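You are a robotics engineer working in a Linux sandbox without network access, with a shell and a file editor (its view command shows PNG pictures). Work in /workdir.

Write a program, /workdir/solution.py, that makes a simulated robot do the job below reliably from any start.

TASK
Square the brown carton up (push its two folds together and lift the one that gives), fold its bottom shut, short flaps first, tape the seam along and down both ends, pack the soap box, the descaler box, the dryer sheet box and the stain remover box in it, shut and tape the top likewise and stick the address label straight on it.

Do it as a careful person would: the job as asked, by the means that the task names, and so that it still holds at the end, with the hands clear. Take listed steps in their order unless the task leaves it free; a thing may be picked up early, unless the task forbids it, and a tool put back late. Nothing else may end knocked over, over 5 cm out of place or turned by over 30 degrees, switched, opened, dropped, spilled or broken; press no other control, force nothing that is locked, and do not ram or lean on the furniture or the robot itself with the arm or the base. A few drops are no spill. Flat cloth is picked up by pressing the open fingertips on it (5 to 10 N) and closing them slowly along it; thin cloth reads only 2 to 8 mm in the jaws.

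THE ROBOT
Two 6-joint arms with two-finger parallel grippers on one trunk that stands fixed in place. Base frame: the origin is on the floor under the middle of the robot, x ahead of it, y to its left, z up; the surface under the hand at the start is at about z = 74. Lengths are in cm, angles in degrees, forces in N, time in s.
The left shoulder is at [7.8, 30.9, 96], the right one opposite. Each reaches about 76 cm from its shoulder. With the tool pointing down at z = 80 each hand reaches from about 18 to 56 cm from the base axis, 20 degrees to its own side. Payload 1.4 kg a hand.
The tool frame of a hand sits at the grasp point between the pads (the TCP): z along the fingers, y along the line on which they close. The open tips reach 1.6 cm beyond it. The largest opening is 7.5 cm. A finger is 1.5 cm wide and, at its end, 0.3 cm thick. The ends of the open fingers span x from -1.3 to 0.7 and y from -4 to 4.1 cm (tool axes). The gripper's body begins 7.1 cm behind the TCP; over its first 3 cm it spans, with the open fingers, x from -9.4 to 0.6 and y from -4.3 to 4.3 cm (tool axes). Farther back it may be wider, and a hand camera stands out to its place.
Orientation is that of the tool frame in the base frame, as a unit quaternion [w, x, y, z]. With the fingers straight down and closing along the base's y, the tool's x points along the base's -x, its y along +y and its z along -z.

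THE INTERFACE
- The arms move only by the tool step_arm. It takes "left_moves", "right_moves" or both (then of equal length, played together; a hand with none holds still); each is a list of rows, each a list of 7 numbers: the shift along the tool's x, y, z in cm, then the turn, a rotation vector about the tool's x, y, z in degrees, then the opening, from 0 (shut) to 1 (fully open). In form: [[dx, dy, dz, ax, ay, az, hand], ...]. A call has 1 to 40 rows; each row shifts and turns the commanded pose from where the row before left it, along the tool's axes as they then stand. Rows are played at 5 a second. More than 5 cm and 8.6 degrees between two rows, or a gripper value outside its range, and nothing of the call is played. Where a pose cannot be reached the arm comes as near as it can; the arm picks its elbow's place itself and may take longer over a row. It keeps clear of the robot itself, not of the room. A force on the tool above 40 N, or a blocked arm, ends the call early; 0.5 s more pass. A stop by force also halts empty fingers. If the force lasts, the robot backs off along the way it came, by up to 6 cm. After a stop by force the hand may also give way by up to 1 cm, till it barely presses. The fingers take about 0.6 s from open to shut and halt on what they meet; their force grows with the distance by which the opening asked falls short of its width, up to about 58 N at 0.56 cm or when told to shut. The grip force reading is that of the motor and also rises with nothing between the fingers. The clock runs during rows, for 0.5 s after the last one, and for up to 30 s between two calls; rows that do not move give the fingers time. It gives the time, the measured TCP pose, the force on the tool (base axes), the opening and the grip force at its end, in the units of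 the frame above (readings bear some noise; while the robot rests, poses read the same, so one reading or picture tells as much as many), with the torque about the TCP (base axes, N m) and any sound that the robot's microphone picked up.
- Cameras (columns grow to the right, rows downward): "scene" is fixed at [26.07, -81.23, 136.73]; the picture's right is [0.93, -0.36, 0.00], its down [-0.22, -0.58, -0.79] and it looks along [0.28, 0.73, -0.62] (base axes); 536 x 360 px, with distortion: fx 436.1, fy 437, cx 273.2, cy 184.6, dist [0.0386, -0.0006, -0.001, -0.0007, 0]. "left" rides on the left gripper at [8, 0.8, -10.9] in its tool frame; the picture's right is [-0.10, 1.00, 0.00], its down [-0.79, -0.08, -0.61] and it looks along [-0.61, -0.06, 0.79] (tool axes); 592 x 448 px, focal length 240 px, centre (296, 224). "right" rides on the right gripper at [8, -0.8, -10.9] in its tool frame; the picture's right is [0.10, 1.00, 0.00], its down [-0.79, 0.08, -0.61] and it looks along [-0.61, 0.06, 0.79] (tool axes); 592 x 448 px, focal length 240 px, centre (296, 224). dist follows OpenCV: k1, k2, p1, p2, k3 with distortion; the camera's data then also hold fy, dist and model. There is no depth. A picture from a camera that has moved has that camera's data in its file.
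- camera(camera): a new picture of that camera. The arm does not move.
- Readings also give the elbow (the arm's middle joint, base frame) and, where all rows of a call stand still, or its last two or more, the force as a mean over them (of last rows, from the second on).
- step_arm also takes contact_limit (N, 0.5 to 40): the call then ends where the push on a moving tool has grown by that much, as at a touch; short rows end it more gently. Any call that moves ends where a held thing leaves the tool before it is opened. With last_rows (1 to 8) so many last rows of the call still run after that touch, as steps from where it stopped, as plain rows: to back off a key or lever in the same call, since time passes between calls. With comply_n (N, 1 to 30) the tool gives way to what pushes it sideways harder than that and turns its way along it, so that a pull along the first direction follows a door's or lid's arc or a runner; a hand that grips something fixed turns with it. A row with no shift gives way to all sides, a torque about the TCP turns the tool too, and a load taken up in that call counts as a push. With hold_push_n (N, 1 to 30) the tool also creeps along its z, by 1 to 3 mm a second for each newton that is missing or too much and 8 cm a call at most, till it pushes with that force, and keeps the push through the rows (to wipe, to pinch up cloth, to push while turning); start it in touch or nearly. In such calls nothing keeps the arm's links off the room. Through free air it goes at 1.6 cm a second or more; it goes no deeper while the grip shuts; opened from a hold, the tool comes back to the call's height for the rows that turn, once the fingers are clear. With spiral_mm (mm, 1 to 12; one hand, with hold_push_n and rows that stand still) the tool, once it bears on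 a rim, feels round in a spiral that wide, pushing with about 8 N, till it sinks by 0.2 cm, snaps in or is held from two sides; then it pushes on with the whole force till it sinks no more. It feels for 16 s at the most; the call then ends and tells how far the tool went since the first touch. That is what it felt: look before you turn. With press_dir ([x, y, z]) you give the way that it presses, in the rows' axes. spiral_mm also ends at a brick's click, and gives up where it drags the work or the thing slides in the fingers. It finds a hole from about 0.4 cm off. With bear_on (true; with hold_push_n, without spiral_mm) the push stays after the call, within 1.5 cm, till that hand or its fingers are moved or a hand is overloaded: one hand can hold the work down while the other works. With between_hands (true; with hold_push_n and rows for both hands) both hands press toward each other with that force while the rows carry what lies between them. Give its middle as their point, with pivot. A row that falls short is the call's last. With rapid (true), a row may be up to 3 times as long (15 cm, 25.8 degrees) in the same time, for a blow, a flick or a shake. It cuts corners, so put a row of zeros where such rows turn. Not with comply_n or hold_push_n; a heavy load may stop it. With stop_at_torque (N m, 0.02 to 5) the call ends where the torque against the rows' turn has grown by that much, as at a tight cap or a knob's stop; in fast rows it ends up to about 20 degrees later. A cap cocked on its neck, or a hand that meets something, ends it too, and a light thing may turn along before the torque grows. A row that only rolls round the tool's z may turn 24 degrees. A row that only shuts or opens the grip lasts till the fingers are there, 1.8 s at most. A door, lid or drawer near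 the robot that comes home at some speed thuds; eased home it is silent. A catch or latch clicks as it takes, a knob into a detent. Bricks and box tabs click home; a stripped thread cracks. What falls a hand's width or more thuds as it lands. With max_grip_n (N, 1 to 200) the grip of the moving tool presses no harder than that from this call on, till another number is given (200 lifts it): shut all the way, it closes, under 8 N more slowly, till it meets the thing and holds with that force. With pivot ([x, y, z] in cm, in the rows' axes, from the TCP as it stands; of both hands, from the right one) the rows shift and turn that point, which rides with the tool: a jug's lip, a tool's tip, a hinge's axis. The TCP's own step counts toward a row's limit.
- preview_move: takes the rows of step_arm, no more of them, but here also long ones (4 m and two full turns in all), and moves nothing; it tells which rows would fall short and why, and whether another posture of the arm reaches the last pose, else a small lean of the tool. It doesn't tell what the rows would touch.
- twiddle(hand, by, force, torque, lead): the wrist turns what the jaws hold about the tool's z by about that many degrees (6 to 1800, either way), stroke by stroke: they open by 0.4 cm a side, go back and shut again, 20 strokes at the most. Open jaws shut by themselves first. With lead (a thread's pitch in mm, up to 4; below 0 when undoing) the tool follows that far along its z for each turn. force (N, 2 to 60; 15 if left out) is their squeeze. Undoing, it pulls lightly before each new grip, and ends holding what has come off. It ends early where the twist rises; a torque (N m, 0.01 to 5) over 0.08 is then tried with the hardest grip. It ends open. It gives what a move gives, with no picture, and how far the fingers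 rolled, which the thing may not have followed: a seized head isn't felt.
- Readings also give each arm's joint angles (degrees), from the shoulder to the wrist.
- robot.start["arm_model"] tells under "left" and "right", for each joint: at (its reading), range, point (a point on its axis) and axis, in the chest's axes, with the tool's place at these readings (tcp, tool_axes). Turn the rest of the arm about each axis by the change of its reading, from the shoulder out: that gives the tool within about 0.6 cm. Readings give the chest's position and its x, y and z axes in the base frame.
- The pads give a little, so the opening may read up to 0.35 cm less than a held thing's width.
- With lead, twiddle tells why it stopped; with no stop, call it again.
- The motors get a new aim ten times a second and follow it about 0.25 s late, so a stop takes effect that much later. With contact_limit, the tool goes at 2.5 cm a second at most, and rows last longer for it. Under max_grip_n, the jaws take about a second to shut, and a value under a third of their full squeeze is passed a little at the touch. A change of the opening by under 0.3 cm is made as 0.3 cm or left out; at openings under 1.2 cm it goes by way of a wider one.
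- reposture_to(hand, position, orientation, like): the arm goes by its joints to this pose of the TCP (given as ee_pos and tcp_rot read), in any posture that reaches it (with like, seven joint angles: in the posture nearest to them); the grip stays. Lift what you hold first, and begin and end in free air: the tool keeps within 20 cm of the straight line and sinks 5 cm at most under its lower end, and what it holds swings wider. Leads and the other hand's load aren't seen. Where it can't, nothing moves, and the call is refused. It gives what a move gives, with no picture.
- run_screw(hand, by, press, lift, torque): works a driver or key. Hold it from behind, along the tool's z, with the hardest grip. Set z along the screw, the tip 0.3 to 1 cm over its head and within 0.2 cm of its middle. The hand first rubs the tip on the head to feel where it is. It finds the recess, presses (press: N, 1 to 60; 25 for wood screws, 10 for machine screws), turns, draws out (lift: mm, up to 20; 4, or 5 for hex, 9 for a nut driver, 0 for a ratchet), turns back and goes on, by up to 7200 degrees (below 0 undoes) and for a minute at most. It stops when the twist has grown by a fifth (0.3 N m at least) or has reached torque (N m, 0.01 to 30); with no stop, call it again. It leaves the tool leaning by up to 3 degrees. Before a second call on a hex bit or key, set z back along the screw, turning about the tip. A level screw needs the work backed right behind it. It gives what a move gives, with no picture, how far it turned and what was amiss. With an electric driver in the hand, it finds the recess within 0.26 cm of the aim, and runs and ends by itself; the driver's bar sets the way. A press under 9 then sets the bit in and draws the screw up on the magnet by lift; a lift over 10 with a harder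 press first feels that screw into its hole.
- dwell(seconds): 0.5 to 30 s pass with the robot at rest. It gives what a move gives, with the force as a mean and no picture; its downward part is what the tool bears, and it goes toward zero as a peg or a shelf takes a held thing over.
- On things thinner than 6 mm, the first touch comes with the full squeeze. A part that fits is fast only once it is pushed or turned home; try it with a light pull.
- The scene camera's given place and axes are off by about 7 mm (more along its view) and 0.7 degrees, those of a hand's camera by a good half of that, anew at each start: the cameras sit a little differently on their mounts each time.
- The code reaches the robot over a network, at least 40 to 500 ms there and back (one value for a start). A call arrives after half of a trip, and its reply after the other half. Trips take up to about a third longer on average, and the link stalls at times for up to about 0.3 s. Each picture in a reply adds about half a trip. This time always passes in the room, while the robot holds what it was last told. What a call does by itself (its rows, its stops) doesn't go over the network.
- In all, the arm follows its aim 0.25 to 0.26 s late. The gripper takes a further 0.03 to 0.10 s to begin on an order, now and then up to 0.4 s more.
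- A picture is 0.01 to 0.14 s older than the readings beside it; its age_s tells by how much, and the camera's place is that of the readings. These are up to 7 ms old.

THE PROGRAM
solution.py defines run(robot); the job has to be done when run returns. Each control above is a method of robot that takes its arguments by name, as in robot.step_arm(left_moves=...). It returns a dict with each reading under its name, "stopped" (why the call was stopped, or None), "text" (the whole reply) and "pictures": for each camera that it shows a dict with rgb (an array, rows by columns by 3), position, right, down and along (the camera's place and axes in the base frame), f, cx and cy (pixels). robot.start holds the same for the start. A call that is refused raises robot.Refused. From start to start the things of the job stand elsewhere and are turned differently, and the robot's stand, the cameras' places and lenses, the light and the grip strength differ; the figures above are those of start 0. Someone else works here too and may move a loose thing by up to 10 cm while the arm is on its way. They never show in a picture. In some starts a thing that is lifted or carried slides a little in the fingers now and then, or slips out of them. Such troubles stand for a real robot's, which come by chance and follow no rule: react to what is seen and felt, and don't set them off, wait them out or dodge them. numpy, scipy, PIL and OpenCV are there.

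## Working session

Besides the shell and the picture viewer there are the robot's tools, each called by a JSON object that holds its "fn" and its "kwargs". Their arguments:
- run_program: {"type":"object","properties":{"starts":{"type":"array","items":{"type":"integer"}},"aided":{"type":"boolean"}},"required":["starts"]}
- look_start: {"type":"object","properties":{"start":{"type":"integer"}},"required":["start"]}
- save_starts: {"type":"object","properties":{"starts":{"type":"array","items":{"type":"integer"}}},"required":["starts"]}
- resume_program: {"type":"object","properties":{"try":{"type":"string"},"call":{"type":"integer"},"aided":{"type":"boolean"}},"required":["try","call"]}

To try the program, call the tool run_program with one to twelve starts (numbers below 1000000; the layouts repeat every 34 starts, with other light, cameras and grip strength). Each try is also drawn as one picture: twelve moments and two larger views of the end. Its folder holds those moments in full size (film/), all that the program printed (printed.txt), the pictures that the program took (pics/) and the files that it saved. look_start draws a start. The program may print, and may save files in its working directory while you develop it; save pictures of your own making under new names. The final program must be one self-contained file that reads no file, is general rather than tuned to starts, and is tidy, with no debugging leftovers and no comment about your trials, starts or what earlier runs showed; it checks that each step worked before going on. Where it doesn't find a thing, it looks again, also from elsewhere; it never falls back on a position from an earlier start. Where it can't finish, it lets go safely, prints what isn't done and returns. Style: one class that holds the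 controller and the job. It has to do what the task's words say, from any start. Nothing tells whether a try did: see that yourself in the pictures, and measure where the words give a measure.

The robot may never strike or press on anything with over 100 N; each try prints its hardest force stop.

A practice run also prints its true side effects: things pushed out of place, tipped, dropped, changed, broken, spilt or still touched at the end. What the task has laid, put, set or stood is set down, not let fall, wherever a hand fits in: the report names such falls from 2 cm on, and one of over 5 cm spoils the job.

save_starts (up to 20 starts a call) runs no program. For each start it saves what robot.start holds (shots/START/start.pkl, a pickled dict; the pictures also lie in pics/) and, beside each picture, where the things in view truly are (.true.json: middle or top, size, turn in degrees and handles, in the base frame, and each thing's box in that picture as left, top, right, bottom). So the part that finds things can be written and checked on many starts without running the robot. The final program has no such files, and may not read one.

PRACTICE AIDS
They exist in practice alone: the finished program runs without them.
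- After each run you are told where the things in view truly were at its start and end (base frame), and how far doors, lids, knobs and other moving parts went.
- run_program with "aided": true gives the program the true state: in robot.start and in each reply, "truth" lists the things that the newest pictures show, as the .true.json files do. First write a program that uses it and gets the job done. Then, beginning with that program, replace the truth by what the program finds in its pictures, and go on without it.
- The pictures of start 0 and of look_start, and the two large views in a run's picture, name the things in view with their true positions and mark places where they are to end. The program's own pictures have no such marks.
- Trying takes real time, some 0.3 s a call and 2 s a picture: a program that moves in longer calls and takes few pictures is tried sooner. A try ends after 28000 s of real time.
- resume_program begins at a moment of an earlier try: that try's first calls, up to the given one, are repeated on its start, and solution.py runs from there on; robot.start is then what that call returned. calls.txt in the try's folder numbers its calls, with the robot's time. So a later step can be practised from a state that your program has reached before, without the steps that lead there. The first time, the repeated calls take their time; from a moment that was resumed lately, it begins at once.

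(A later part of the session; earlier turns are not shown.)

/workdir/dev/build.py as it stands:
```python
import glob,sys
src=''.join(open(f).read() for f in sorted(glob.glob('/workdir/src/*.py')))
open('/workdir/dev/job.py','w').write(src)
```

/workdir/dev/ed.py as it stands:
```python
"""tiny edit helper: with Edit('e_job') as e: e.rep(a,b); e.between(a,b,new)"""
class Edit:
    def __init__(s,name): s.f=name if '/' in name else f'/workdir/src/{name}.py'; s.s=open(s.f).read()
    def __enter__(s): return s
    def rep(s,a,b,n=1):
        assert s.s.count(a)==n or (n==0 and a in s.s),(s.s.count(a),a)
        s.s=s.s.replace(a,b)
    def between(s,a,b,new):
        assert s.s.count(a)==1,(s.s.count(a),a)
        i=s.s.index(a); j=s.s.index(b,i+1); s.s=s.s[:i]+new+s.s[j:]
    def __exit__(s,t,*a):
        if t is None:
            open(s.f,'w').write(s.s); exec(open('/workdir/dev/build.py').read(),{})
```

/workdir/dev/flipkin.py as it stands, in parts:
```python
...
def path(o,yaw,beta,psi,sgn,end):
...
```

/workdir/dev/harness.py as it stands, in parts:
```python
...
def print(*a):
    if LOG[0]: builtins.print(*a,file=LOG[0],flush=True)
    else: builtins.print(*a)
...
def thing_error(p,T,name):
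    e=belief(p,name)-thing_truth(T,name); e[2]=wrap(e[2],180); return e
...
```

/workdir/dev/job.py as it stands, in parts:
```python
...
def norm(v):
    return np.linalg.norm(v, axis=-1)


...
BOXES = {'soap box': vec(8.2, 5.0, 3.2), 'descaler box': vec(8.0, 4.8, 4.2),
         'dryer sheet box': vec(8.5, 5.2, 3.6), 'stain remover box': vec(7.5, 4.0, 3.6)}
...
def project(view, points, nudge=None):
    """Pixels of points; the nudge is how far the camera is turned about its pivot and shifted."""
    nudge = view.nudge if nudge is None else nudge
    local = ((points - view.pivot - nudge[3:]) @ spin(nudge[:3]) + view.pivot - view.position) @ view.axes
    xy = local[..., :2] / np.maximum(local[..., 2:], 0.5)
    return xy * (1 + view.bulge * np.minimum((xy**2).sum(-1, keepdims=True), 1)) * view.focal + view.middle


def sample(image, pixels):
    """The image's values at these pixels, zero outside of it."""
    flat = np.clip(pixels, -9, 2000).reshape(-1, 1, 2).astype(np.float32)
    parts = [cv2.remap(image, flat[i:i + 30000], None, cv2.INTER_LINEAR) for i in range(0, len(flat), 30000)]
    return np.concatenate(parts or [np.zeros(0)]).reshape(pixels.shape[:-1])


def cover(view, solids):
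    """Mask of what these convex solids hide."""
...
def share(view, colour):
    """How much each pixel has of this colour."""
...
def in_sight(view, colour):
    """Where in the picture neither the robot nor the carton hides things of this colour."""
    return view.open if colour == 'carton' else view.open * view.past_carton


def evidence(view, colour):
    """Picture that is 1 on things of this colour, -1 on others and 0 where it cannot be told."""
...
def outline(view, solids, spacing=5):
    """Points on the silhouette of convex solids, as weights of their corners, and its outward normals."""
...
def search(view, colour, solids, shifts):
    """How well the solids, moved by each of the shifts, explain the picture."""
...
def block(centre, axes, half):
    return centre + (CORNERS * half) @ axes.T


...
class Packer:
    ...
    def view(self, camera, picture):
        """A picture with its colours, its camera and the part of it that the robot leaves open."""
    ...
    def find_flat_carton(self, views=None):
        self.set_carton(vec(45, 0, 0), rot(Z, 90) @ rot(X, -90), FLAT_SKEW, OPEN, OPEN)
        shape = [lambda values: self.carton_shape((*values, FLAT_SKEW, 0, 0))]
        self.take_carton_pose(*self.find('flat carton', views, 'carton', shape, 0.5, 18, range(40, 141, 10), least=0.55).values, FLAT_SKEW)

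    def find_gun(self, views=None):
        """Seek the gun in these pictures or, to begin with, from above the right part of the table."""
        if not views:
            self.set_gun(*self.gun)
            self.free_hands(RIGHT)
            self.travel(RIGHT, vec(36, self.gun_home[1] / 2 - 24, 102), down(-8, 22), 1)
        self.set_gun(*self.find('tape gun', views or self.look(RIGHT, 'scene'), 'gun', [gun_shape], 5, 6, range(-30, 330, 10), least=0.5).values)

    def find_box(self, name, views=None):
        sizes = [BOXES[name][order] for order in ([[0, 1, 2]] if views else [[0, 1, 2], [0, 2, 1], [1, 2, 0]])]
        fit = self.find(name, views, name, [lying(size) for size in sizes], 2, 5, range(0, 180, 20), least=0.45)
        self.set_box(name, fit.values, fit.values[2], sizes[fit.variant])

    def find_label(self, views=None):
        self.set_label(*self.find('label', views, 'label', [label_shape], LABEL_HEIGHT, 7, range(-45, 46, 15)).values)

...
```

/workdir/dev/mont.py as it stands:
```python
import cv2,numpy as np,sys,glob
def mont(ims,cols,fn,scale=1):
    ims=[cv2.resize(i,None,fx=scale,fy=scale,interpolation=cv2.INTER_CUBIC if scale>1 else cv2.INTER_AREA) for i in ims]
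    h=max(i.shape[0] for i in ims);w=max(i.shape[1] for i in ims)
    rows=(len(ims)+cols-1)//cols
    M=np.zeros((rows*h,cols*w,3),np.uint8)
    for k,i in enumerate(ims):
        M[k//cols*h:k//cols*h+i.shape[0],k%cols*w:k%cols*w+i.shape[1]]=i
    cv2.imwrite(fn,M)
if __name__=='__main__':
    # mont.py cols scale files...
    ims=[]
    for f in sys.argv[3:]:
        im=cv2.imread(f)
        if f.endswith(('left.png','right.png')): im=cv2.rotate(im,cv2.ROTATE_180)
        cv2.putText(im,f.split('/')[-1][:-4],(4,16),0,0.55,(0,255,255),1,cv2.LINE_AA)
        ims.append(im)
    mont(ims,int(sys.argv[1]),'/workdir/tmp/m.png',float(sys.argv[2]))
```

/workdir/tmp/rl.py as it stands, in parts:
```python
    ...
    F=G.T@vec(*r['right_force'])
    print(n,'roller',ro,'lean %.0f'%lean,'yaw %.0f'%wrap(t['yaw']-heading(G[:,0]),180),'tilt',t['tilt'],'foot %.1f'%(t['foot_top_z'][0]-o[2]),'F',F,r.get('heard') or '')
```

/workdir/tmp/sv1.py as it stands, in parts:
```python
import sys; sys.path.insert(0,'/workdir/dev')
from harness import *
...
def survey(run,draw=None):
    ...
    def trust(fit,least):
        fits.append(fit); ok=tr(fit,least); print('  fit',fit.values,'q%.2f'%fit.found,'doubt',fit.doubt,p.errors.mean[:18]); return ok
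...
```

View /workdir/tmp/m.png

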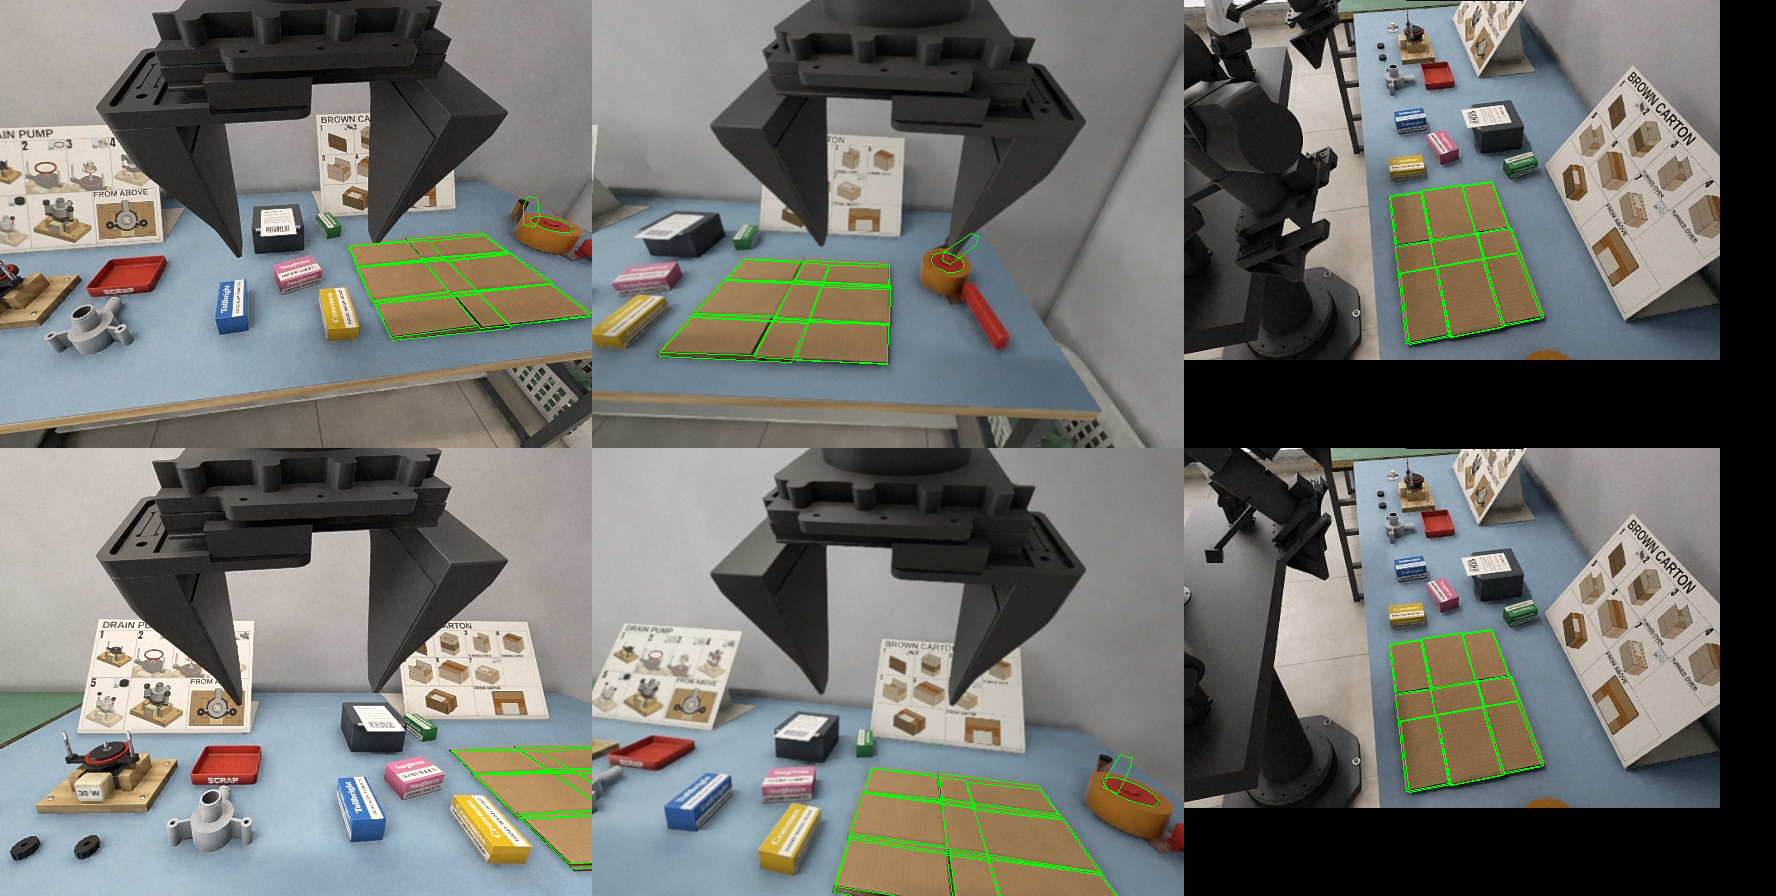

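```bash
cd /workdir && export OMP_NUM_THREADS=1 OPENBLAS_NUM_THREADS=1 && grep -n 'search(\|find_flat_carton\|find_gun\|find_box\|find_label' src/*.py dev/harness.py | cut -c1-140; cat > tmp/sv2.py <<'E'
import sys,io,contextlib; sys.path.insert(0,'/workdir/tmp'); sys.path.insert(0,'/workdir/dev')
from sv1 import *
for run in sys.argv[1:]:
    run=run.split('/')[-1]; b=io.StringIO(); t=time.time()
    try:
        with contextlib.redirect_stdout(b): p,fits,r=survey(run)
        E=[thing_error(p,r.T,n) for n in('carton','gun','label',*BOXES)]; m=np.nanmedian(np.array(E)[:,:2],0)
        print(run,'common',m,'worst rel %.1f'%np.nanmax(norm(np.array(E)[:,:2]-m)),'gun',E[1]-np.r_[m,0],'yaw %.0f'%np.nanmax(np.abs(np.array(E)[:,2])),'q',' '.join('%.0f'%(100*f.found) for f in fits),'%.0fs'%(time.time()-t),flush=True)
    except Exception as e: print(run,'ERR',repr(e)[:80],flush=True)
E
R=$(ls -d runs/095_start* runs/092_start* runs/086_start* runs/085_start* 2>/dev/null | while read d; do [ -f $d/start.pkl ] && [ -f $d/shots.pkl ] && echo $d; done); echo $R | wc -w; echo "$R" > tmp/svruns.txt
(python tmp/sv2.py $(echo "$R" | awk 'NR%2') > tmp/a0.txt & python tmp/sv2.py $(echo "$R" | awk '!(NR%2)') > tmp/b0.txt; wait); cat tmp/a0.txt tmp/b0.txt | sed 's/  */ /g' | sort
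```

```text
src/b_vision.py:112:def search(view, colour, solids, shifts):
src/b_vision.py:140:        scores = vec(*[search(view, colour, shape(guess), shifts) for view in views]) - 0.004 * norm(shifts)
src/c_control.py:78:            ended = re.search(r'(?:stopped in|as far as the arm can:) row (\d+)', self.reading['text'])
src/d_vision.py:110:    def find_flat_carton(self, views=None):
src/d_vision.py:115:    def find_gun(self, views=None):
src/d_vision.py:123:    def find_box(self, name, views=None):
src/d_vision.py:128:    def find_label(self, views=None):
src/d_vision.py:142:        self.find_flat_carton(views)
src/d_vision.py:143:        self.find_gun(views)
src/d_vision.py:144:        self.find_label(views)
src/d_vision.py:146:            self.find_box(name, views)
src/d_vision.py:341:            self.find_gun()
src/d_vision.py:349:            self.find_box(name)
src/d_vision.py:356:            self.find_label()
src/e_job.py:58:            self.find_flat_carton()
src/e_job.py:112:        self.find_flat_carton(self.look_at_carton())
src/e_job.py:630:                self.find_gun()
src/e_job.py:655:                self.find_gun()
src/e_job.py:712:                    self.find_gun()
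src/e_job.py:890:            self.find_box(name)
src/e_job.py:989:            self.find_box(name)
src/e_job.py:1032:                return self.find_box(name)
src/e_job.py:1071:            self.find_label()
dev/harness.py:230:            s.find_flat_carton=lambda v: tk(*inspect.stack(0)[1].frame.f_locals['goal'],FLAT_SKEW)
28Traceback (most recent call last):
  File "/workdir/tmp/sv2.py", line 8, in <module>
    print(run,'common',m,'worst rel %.1f'%np.nanmax(norm(np.array(E)[:,:2]-m)),'gun',E[1]-np.r_[m,0],'yaw %.0f'%np.nanmax(np.abs(np.array(E)[:,2])),'q',' '.join('%.0f'%(100*f.found) for f in fits),'%.0fs'%(time.time()-t),flush=True)
    ~~~~~^^^^^^^^^^^^^^^^^^^^^^^^^^^^^^^^^^^^^^^^^^^^^^^^^^^^^^^^^^^^^^^^^^^^^^^^^^^^^^^^^^^^^^^^^^^^^^^^^^^^^^^^^^^^^^^^^^^^^^^^^^^^^^^^^^^^^^^^^^^^^^^^^^^^^^^^^^^^^^^^^^^^^^^^^^^^^^^^^^^^^^^^^^^^^^^^^^^^^^^^^^^^^^^^^^^^^^^^^^^^^^^
TypeError: print() got an unexpected keyword argument 'flush'

During handling of the above exception, another exception occurred:

Traceback (most recent call last):
  File "/workdir/tmp/sv2.py", line 9, in <module>
    except Exception as e: print(run,'ERR',repr(e)[:80],flush=True)
                           ~~~~~^^^^^^^^^^^^^^^^^^^^^^^^^^^^^^^^^^^
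TypeError: print() got an unexpected keyword argument 'flush'
Traceback (most recent call last):
  File "/workdir/tmp/sv2.py", line 8, in <module>
    print(run,'common',m,'worst rel %.1f'%np.nanmax(norm(np.array(E)[:,:2]-m)),'gun',E[1]-np.r_[m,0],'yaw %.0f'%np.nanmax(np.abs(np.array(E)[:,2])),'q',' '.join('%.0f'%(100*f.found) for f in fits),'%.0fs'%(time.time()-t),flush=True)
    ~~~~~^^^^^^^^^^^^^^^^^^^^^^^^^^^^^^^^^^^^^^^^^^^^^^^^^^^^^^^^^^^^^^^^^^^^^^^^^^^^^^^^^^^^^^^^^^^^^^^^^^^^^^^^^^^^^^^^^^^^^^^^^^^^^^^^^^^^^^^^^^^^^^^^^^^^^^^^^^^^^^^^^^^^^^^^^^^^^^^^^^^^^^^^^^^^^^^^^^^^^^^^^^^^^^^^^^^^^^^^^^^^^^^
TypeError: print() got an unexpected keyword argument 'flush'

During handling of the above exception, another exception occurred:

Traceback (most recent call last):
  File "/workdir/tmp/sv2.py", line 9, in <module>
    except Exception as e: print(run,'ERR',repr(e)[:80],flush=True)
                           ~~~~~^^^^^^^^^^^^^^^^^^^^^^^^^^^^^^^^^^^
TypeError: print() got an unexpected keyword argument 'flush'
```

```bash
cd /workdir && export OMP_NUM_THREADS=1 OPENBLAS_NUM_THREADS=1 && sed -i 's/,flush=True//g' tmp/sv2.py && R=$(cat tmp/svruns.txt) && (python tmp/sv2.py $(echo "$R" | awk 'NR%2') > tmp/a0.txt & python tmp/sv2.py $(echo "$R" | awk '!(NR%2)') > tmp/b0.txt; wait); python - <<'E'
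import sys; sys.path.insert(0,'/workdir/dev')
from ed import Edit
with Edit('b_vision') as e:
    e.rep('''def search(view, colour, solids, shifts):
    """How well the solids, moved by each of the shifts, explain the picture."""
    weights, normals = outline(view, solids, 8)
    if len(weights) < 6:
        return np.zeros(len(shifts))
    points, picture = weights @ np.vstack(solids), cv2.blur(evidence(view, colour), (3, 3))
    pixels = project(view, points + shifts[:, None])
    margin = np.clip(0.9 * view.focal[0] / norm(points.mean(0) - view.position), 2.5, 7) * normals
    inside, outside = sample(picture, pixels - margin), sample(picture, pixels + margin)
    return (inside - 0.7 * outside * np.maximum(inside, 0.3)).mean(1) / 1.7
''','''def search(view, colour, shapes, shifts):
    """How much of the picture each of the shapes, moved by each of the shifts, explains."""
    picture, scores, longest = cv2.blur(evidence(view, colour), (3, 3)), np.zeros((len(shapes), len(shifts))), 1
    for score, solids in zip(scores, shapes):
        weights, normals = outline(view, solids, 8)
        if len(weights) >= 6:
            points, longest = weights @ np.vstack(solids), max(longest, len(weights))
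            pixels = project(view, points + shifts[:, None])
            margin = np.clip(0.9 * view.focal[0] / norm(points.mean(0) - view.position), 2.5, 7) * normals
            inside, outside = sample(picture, pixels - margin), sample(picture, pixels + margin)
            score += (inside - 0.7 * outside * np.maximum(inside, 0.3)).sum(1) / 1.7
    return scores / longest
''')
    e.rep('''    for guess in guesses:
        scores = vec(*[search(view, colour, shape(guess), shifts) for view in views]) - 0.004 * norm(shifts)
''','''    shapes = [shape(guess) for guess in guesses]
    for guess, scores in zip(guesses, np.stack([search(view, colour, shapes, shifts) for view in views], 1) - 0.004 * norm(shifts)):
''')
with Edit('d_vision') as e:
    e.rep('''            if self.trust(fit, least):
                return fit
        raise RuntimeError(f'the {what} was not found')''','''            if fit and fit.doubt[2] < 8 and self.trust(fit, least):
                self.vague[what] = fit.found < CLEAR
                return fit
        raise RuntimeError(f'the {what} was not found')''')
    e.rep("fit and fit.found > 0.7:","fit and fit.found > CLEAR:")
    e.rep('''        self.find_flat_carton(views)
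        self.find_gun(views)
        self.find_label(views)
        for name in BOXES:
            self.find_box(name, views)
''','''        finders = {'flat carton': self.find_flat_carton, 'tape gun': self.find_gun, 'label': self.find_label,
                   **{name: partial(self.find_box, name) for name in BOXES}}
        for what in 2 * list(finders):  # a vague fit is made again when the others have told how the cameras sit
            if self.vague.get(what, True):
                finders[what](views)
''')
with Edit('a_base') as e: e.rep("from itertools","from functools import partial\nfrom itertools")
with Edit('b_vision') as e: e.rep("TABLE_TINT = vec(-0.16, 0.11)\n","TABLE_TINT = vec(-0.16, 0.11)\nCLEAR = 0.7  # share of its outline from which a fit is good enough to learn from\n")
with Edit('c_control') as e: e.rep("        self.casts = {}\n","        self.casts, self.vague = {}, {}\n")
E
(python tmp/sv2.py $(echo "$R" | awk 'NR%2') > tmp/a1.txt & python tmp/sv2.py $(echo "$R" | awk '!(NR%2)') > tmp/b1.txt; wait); paste <(cat tmp/a0.txt tmp/b0.txt | sed 's/  */ /g; s/common.*worst//; s/ q .*//' | sort) <(cat tmp/a1.txt tmp/b1.txt | sed 's/  */ /g' | sort | sed 's/.*worst//')
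```

```text
086_start21  rel 0.4 gun [-0.2 0.4 1.6] yaw 2	 rel 0.4 gun [-0.2 0.4 1.6] yaw 2 q 96 81 95 93 78 93 89 3s
086_start25  rel 0.7 gun [0.4 0.1 0.5] yaw 1	 rel 0.6 gun [0.4 0.2 0.5] yaw 1 q 93 72 93 79 67 90 69 63 69 3s
086_start27  rel 1.0 gun [0.9 0.2 1.4] yaw 2	 rel 1.1 gun [1.1 0.1 1.4] yaw 2 q 96 84 94 93 65 94 71 61 2s
086_start3  rel 0.8 gun [0. 0. 1.1] yaw 1	 rel 12.1 gun [0. 0.2 1.1] yaw 48 q 98 82 89 81 66 89 91 63 3s
086_start34  rel 0.6 gun [nan nan nan] yaw 2	 rel 0.6 gun [nan nan nan] yaw 2 q 94 83 95 88 66 86 80 65 3s
086_start6  rel 0.6 gun [0.5 0.2 0.7] yaw 3	 rel 0.6 gun [0.5 0.2 0.7] yaw 3 q 93 81 94 93 84 86 87 2s
092_start341  rel 0.4 gun [ 0.3 -0.2 0.2] yaw 1	 rel 0.4 gun [ 0.3 -0.2 0.2] yaw 1 q 93 80 91 80 78 95 91 2s
092_start342  rel 0.3 gun [0.3 0.2 0.5] yaw 5	 rel 0.3 gun [0.3 0.2 0.5] yaw 5 q 94 82 92 84 58 96 54 57 54 3s
092_start345  rel 0.3 gun [nan nan nan] yaw 1	 rel 0.3 gun [nan nan nan] yaw 1 q 96 77 93 87 83 96 91 2s
092_start348  rel 0.5 gun [-0. 0. 0.1] yaw 0	 rel 0.5 gun [-0. 0. 0.1] yaw 0 q 83 82 95 97 73 95 91 2s
092_start350  rel 0.3 gun [-0.1 -0.3 0.1] yaw 1	 rel 0.3 gun [-0.1 -0.3 0.1] yaw 1 q 95 79 96 94 91 94 76 2s
092_start351  rel 0.5 gun [nan nan nan] yaw 2	 rel 0.4 gun [nan nan nan] yaw 2 q 98 78 95 77 62 82 95 61 2s
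092_start353  rel 0.6 gun [-0.5 0.2 0.1] yaw 2	 rel 0.6 gun [-0.5 0.2 0.1] yaw 2 q 96 79 93 95 61 70 76 60 2s
092_start364  rel 0.6 gun [0.6 0.2 0.8] yaw 1	 rel 0.6 gun [0.6 0.2 0.8] yaw 1 q 97 78 91 86 79 95 88 2s
092_start366  rel 0.5 gun [0. 0. 0.6] yaw 1	 rel 0.5 gun [0. 0. 0.6] yaw 1 q 97 83 93 88 82 86 67 67 2s
092_start367  rel 1.3 gun [1.2 0.3 2. ] yaw 3	 rel 1.4 gun [1.4 0.3 2. ] yaw 2 q 95 79 95 94 58 96 68 57 68 3s
092_start368  rel 0.5 gun [0.5 0.2 0.5] yaw 1	 rel 0.5 gun [0.5 0.2 0.5] yaw 1 q 93 83 93 93 62 93 95 60 2s
092_start369  rel 0.5 gun [0.4 0.3 0.4] yaw 2	 rel 0.5 gun [0.4 0.3 0.4] yaw 2 q 87 81 92 84 78 84 66 66 2s
095_start348  rel 0.5 gun [-0. -0. 0.1] yaw 1	 rel 0.5 gun [-0. 0. 0.1] yaw 1 q 81 85 95 97 71 95 91 2s
095_start369  rel 0.6 gun [0.5 0.3 0.6] yaw 2	 rel 0.6 gun [0.5 0.3 0.6] yaw 2 q 94 82 92 83 77 84 66 66 2s
095_start374  rel 0.2 gun [nan nan nan] yaw 1	 rel 0.2 gun [nan nan nan] yaw 1 q 96 79 93 88 86 89 85 2s
095_start383  rel 0.5 gun [0. 0.2 1.3] yaw 2	 rel 0.5 gun [0. 0.2 1.3] yaw 2 q 90 78 96 88 59 84 95 56 3s
095_start386  rel 0.9 gun [ 0.7 -0.5 -54.6] yaw 55	 rel 1.0 gun [ 0.6 -0.7 -0.6] yaw 3 q 97 71 94 85 78 90 80 2s
095_start388  rel 0.6 gun [ 0.6 -0. 1.7] yaw 2	 rel 0.8 gun [0.8 0. 2.4] yaw 2 q 83 81 93 90 78 86 67 67 2s
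095_start389  rel 2.9 gun [ 2.8 -0.9 -2. ] yaw 12	095_start389 ERR AssertionError()
095_start393  rel 0.3 gun [ 0.3 -0.1 0.1] yaw 1	 rel 0.3 gun [ 0.3 -0. 0.2] yaw 1 q 97 83 94 89 70 94 66 68 66 2s
095_start404  rel 0.2 gun [nan nan nan] yaw 1	 rel 0.2 gun [nan nan nan] yaw 1 q 96 85 95 91 85 95 73 2s
095_start405  rel 0.5 gun [0.4 0.3 0.9] yaw 2	 rel 0.6 gun [0.4 0.4 0.9] yaw 2 q 84 83 92 70 69 89 96 64 3s
```

```bash
cd /workdir && export OMP_NUM_THREADS=1 OPENBLAS_NUM_THREADS=1 && python tmp/sv1.py 086_start3 | cut -c1-230 | sed 's/  */ /g' | cut -c1-70,200-; python tmp/sv1.py 086_start3 | tail -1; python tmp/sv1.py 095_start389 2>&1 | sed 's/  */ /g'| cut -c1-130 | grep fit
```

```text
 fit [41.8 -9. 89.7] q0.98 doubt [0.3 0.3 0.4] [-1. 0.7 -1.2 1.9 -2.2 
 fit [ 50.4 -39.3 11.1] q0.82 doubt [0.3 0.3 0.7] [-1.2 0.8 -1.2 1.9 -
 fit [55.8 25.5 -0.1] q0.89 doubt [0.4 0.4 1. ] [-1.2 0.5 -0.8 2. -2.4
 fit [29.1 16.4 -9.7] q0.81 doubt [0.4 0.3 1.5] [-1.2 0.5 -0.8 2. -2.4
 fit [44.4 35.9 68.3] q0.66 doubt [0.4 0.4 1. ] [-1.2 0.5 -0.8 2. -2.4
 fit [ 45.2 22.9 116.4] q0.89 doubt [0.4 0.3 1. ] [-1.3 -0.4 0.7 1.3 -
 fit [ 56.8 13.9 168.4] q0.91 doubt [0.4 0.4 1.2] [-1.3 -0.4 0.7 1.3 -
 fit [ 44.9 23.1 115.9] q0.63 doubt [0.4 0.3 1.1] [-1.3 -0.4 0.7 1.3 -
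086_start3 cart[-0.6 0. -0.3] gun[-0.6 0.3 1.1] labe[-1.1 0. -0.1] soa
086_start3 cart[-0.6  0.  -0.3] gun[-0.6  0.3  1.1] labe[-1.1  0.  -0.1] soap[-0.5  0.2  1.3] desc[  0.2 -12.1  47.9] drye[-1.3  0.   0.4] stai[-1.1  0.5  1.4] edge 25 back 68 left 32
 fit [ 41.3 -25.8 112.5] q0.64 doubt [0.4 0.4 0.5] [0. 0. 0. 0. 0. 0. 0. 0. 0. 0. 0. 0. 0. 0. 0. 0. 0. 0.]
 fit [ 47.9 -52. 7.4] q0.59 doubt [0.7 0.7 1.4] [0. 0. 0. 0. 0. 0. 0. 0. 0. 0. 0. 0. 0. 0. 0. 0. 0. 0.]
 fit [52.2 11.4 25.6] q0.74 doubt [0.5 0.6 1.1] [-0.9 -1.4 0.5 -2.9 -1.8 -0.3 0.6 1.1 -1.5 2.8 1. -0.2 -0.3 -0.2 -0. -0.1 0.1 -0. 
 fit [28.3 7.6 87.7] q0.40 doubt [0.5 0.7 4.9] [-0.9 -1.4 0.5 -2.9 -1.8 -0.3 0.6 1.1 -1.5 2.8 1. -0.2 -0.3 -0.2 -0. -0.1 0.1 -0. ]
 p,fits,r=survey(sys.argv[1]); ims=[]
 fit = self.find(name, views, name, [lying(size) for size in sizes], 2, 5, range(0, 180, 20), least=0.45)
 fit = self.seek(views if views and not attempt else self.look_round(attempt), *wanted)
```

```bash
cd /workdir && export OMP_NUM_THREADS=1 OPENBLAS_NUM_THREADS=1 && sed -n '/def see_again/,$p' src/d_vision.py && cat > tmp/sv3.py <<'E'
import sys,io,contextlib; sys.path.insert(0,'/workdir/tmp'); sys.path.insert(0,'/workdir/dev')
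from sv1 import *
def fill(views,colour,solids):
    m=[cover(v,solids)*in_sight(v,colour) for v in views]
    return sum((k*share(v,colour)).sum() for k,v in zip(m,views))/max(1,sum(k.sum() for k in m))
for run in sys.argv[1:]:
    run=run.split('/')[-1]; b=io.StringIO()
    try:
        with contextlib.redirect_stdout(b): p,fits,r=survey(run)
    except Exception as e: continue
    o=run
    for name in BOXES:
        V=fits[5].views
        f=[fill(V,name,[block(*p.obstacles[n])]) for n in BOXES]; i=list(BOXES).index(name)
        o+=' | %s %.2f vs %.2f'%(name[:4],f[i],max(f[:i]+f[i+1:]))
    print(o)
E
R=$(cat tmp/svruns.txt); (python tmp/sv3.py $(echo "$R" | awk 'NR%2') > tmp/a0.txt & python tmp/sv3.py $(echo "$R" | awk '!(NR%2)') > tmp/b0.txt; wait); cat tmp/a0.txt tmp/b0.txt | sort
```

```text
    def see_again(self, hand, colour, shape, values, least):
        """Place and heading of a thing that the hand is about to take, or None if it is not there."""
        views = self.look(hand, 'scene')
        for radius, turns in ((3, (0,)), (12, range(-45, 46, 15))):
            fit = locate(views, self.errors, colour, shape, [vec(*values) + turn * Z for turn in turns], (3, 3, 15), radius)
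            as_expected = norm(fit.values[:2] - values[:2]) < 1.5
            if fit.doubt[:2].max() < 1 and self.trust(fit, least - 0.07 * as_expected):
                return fit.values
        return None

    def see_gun(self):
        values = self.see_again(RIGHT, 'gun', gun_shape, self.gun, 0.5)
        if values is None:
            self.find_gun()
        else:
            self.set_gun(*values)

    def see_box(self, hand, name):
        centre, axes, _ = self.obstacles[name]
        values = self.see_again(hand, name, lying(self.sizes[name]), (*centre[:2], heading(axes[:, 0])), 0.38)
        if values is None:
            self.find_box(name)
        else:
            self.set_box(name, values, values[2])

    def see_label(self):
        values = self.see_again(LEFT, 'label', label_shape, (*self.label[0][:2], self.label[1]), 0.45)
        if values is None:
            self.find_label()
        else:
            self.set_label(*values)
086_start21 | soap 0.57 vs 0.00 | desc 0.33 vs 0.00 | drye 0.58 vs 0.00 | stai 0.54 vs 0.00
086_start25 | soap 0.53 vs 0.00 | desc 0.42 vs 0.00 | drye 0.55 vs 0.00 | stai 0.57 vs 0.00
086_start27 | soap 0.51 vs 0.00 | desc 0.45 vs 0.00 | drye 0.54 vs 0.00 | stai 0.59 vs 0.00
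086_start3 | soap 0.39 vs 0.00 | desc 0.00 vs 0.00 | drye 0.55 vs 0.54 | stai 0.60 vs 0.00
086_start34 | soap 0.55 vs 0.01 | desc 0.38 vs 0.00 | drye 0.54 vs 0.00 | stai 0.56 vs 0.00
086_start6 | soap 0.58 vs 0.00 | desc 0.51 vs 0.00 | drye 0.62 vs 0.00 | stai 0.61 vs 0.00
092_start341 | soap 0.50 vs 0.00 | desc 0.38 vs 0.00 | drye 0.60 vs 0.00 | stai 0.54 vs 0.00
092_start342 | soap 0.52 vs 0.00 | desc 0.39 vs 0.00 | drye 0.58 vs 0.00 | stai 0.47 vs 0.00
092_start345 | soap 0.51 vs 0.00 | desc 0.46 vs 0.00 | drye 0.55 vs 0.00 | stai 0.54 vs 0.00
092_start348 | soap 0.49 vs 0.00 | desc 0.48 vs 0.00 | drye 0.58 vs 0.00 | stai 0.53 vs 0.00
092_start350 | soap 0.47 vs 0.00 | desc 0.42 vs 0.00 | drye 0.59 vs 0.00 | stai 0.54 vs 0.00
092_start351 | soap 0.54 vs 0.00 | desc 0.38 vs 0.00 | drye 0.58 vs 0.00 | stai 0.52 vs 0.00
092_start353 | soap 0.54 vs 0.00 | desc 0.40 vs 0.00 | drye 0.58 vs 0.00 | stai 0.56 vs 0.00
092_start364 | soap 0.47 vs 0.00 | desc 0.35 vs 0.00 | drye 0.55 vs 0.00 | stai 0.54 vs 0.00
092_start366 | soap 0.55 vs 0.00 | desc 0.42 vs 0.00 | drye 0.60 vs 0.00 | stai 0.54 vs 0.00
092_start367 | soap 0.52 vs 0.00 | desc 0.42 vs 0.00 | drye 0.56 vs 0.00 | stai 0.59 vs 0.00
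092_start368 | soap 0.45 vs 0.00 | desc 0.36 vs 0.00 | drye 0.59 vs 0.01 | stai 0.50 vs 0.00
092_start369 | soap 0.54 vs 0.00 | desc 0.48 vs 0.03 | drye 0.50 vs 0.00 | stai 0.52 vs 0.00
095_start348 | soap 0.49 vs 0.00 | desc 0.48 vs 0.00 | drye 0.58 vs 0.00 | stai 0.52 vs 0.00
095_start369 | soap 0.54 vs 0.00 | desc 0.48 vs 0.03 | drye 0.50 vs 0.00 | stai 0.52 vs 0.00
095_start374 | soap 0.55 vs 0.01 | desc 0.42 vs 0.00 | drye 0.59 vs 0.00 | stai 0.56 vs 0.00
095_start383 | soap 0.49 vs 0.00 | desc 0.40 vs 0.00 | drye 0.52 vs 0.01 | stai 0.55 vs 0.00
095_start386 | soap 0.54 vs 0.00 | desc 0.42 vs 0.00 | drye 0.56 vs 0.00 | stai 0.56 vs 0.00
095_start388 | soap 0.52 vs 0.00 | desc 0.38 vs 0.00 | drye 0.61 vs 0.01 | stai 0.54 vs 0.00
095_start393 | soap 0.57 vs 0.00 | desc 0.45 vs 0.00 | drye 0.57 vs 0.00 | stai 0.60 vs 0.00
095_start404 | soap 0.50 vs 0.00 | desc 0.42 vs 0.00 | drye 0.58 vs 0.00 | stai 0.53 vs 0.00
095_start405 | soap 0.27 vs 0.00 | desc 0.44 vs 0.00 | drye 0.56 vs 0.00 | stai 0.51 vs 0.00
```

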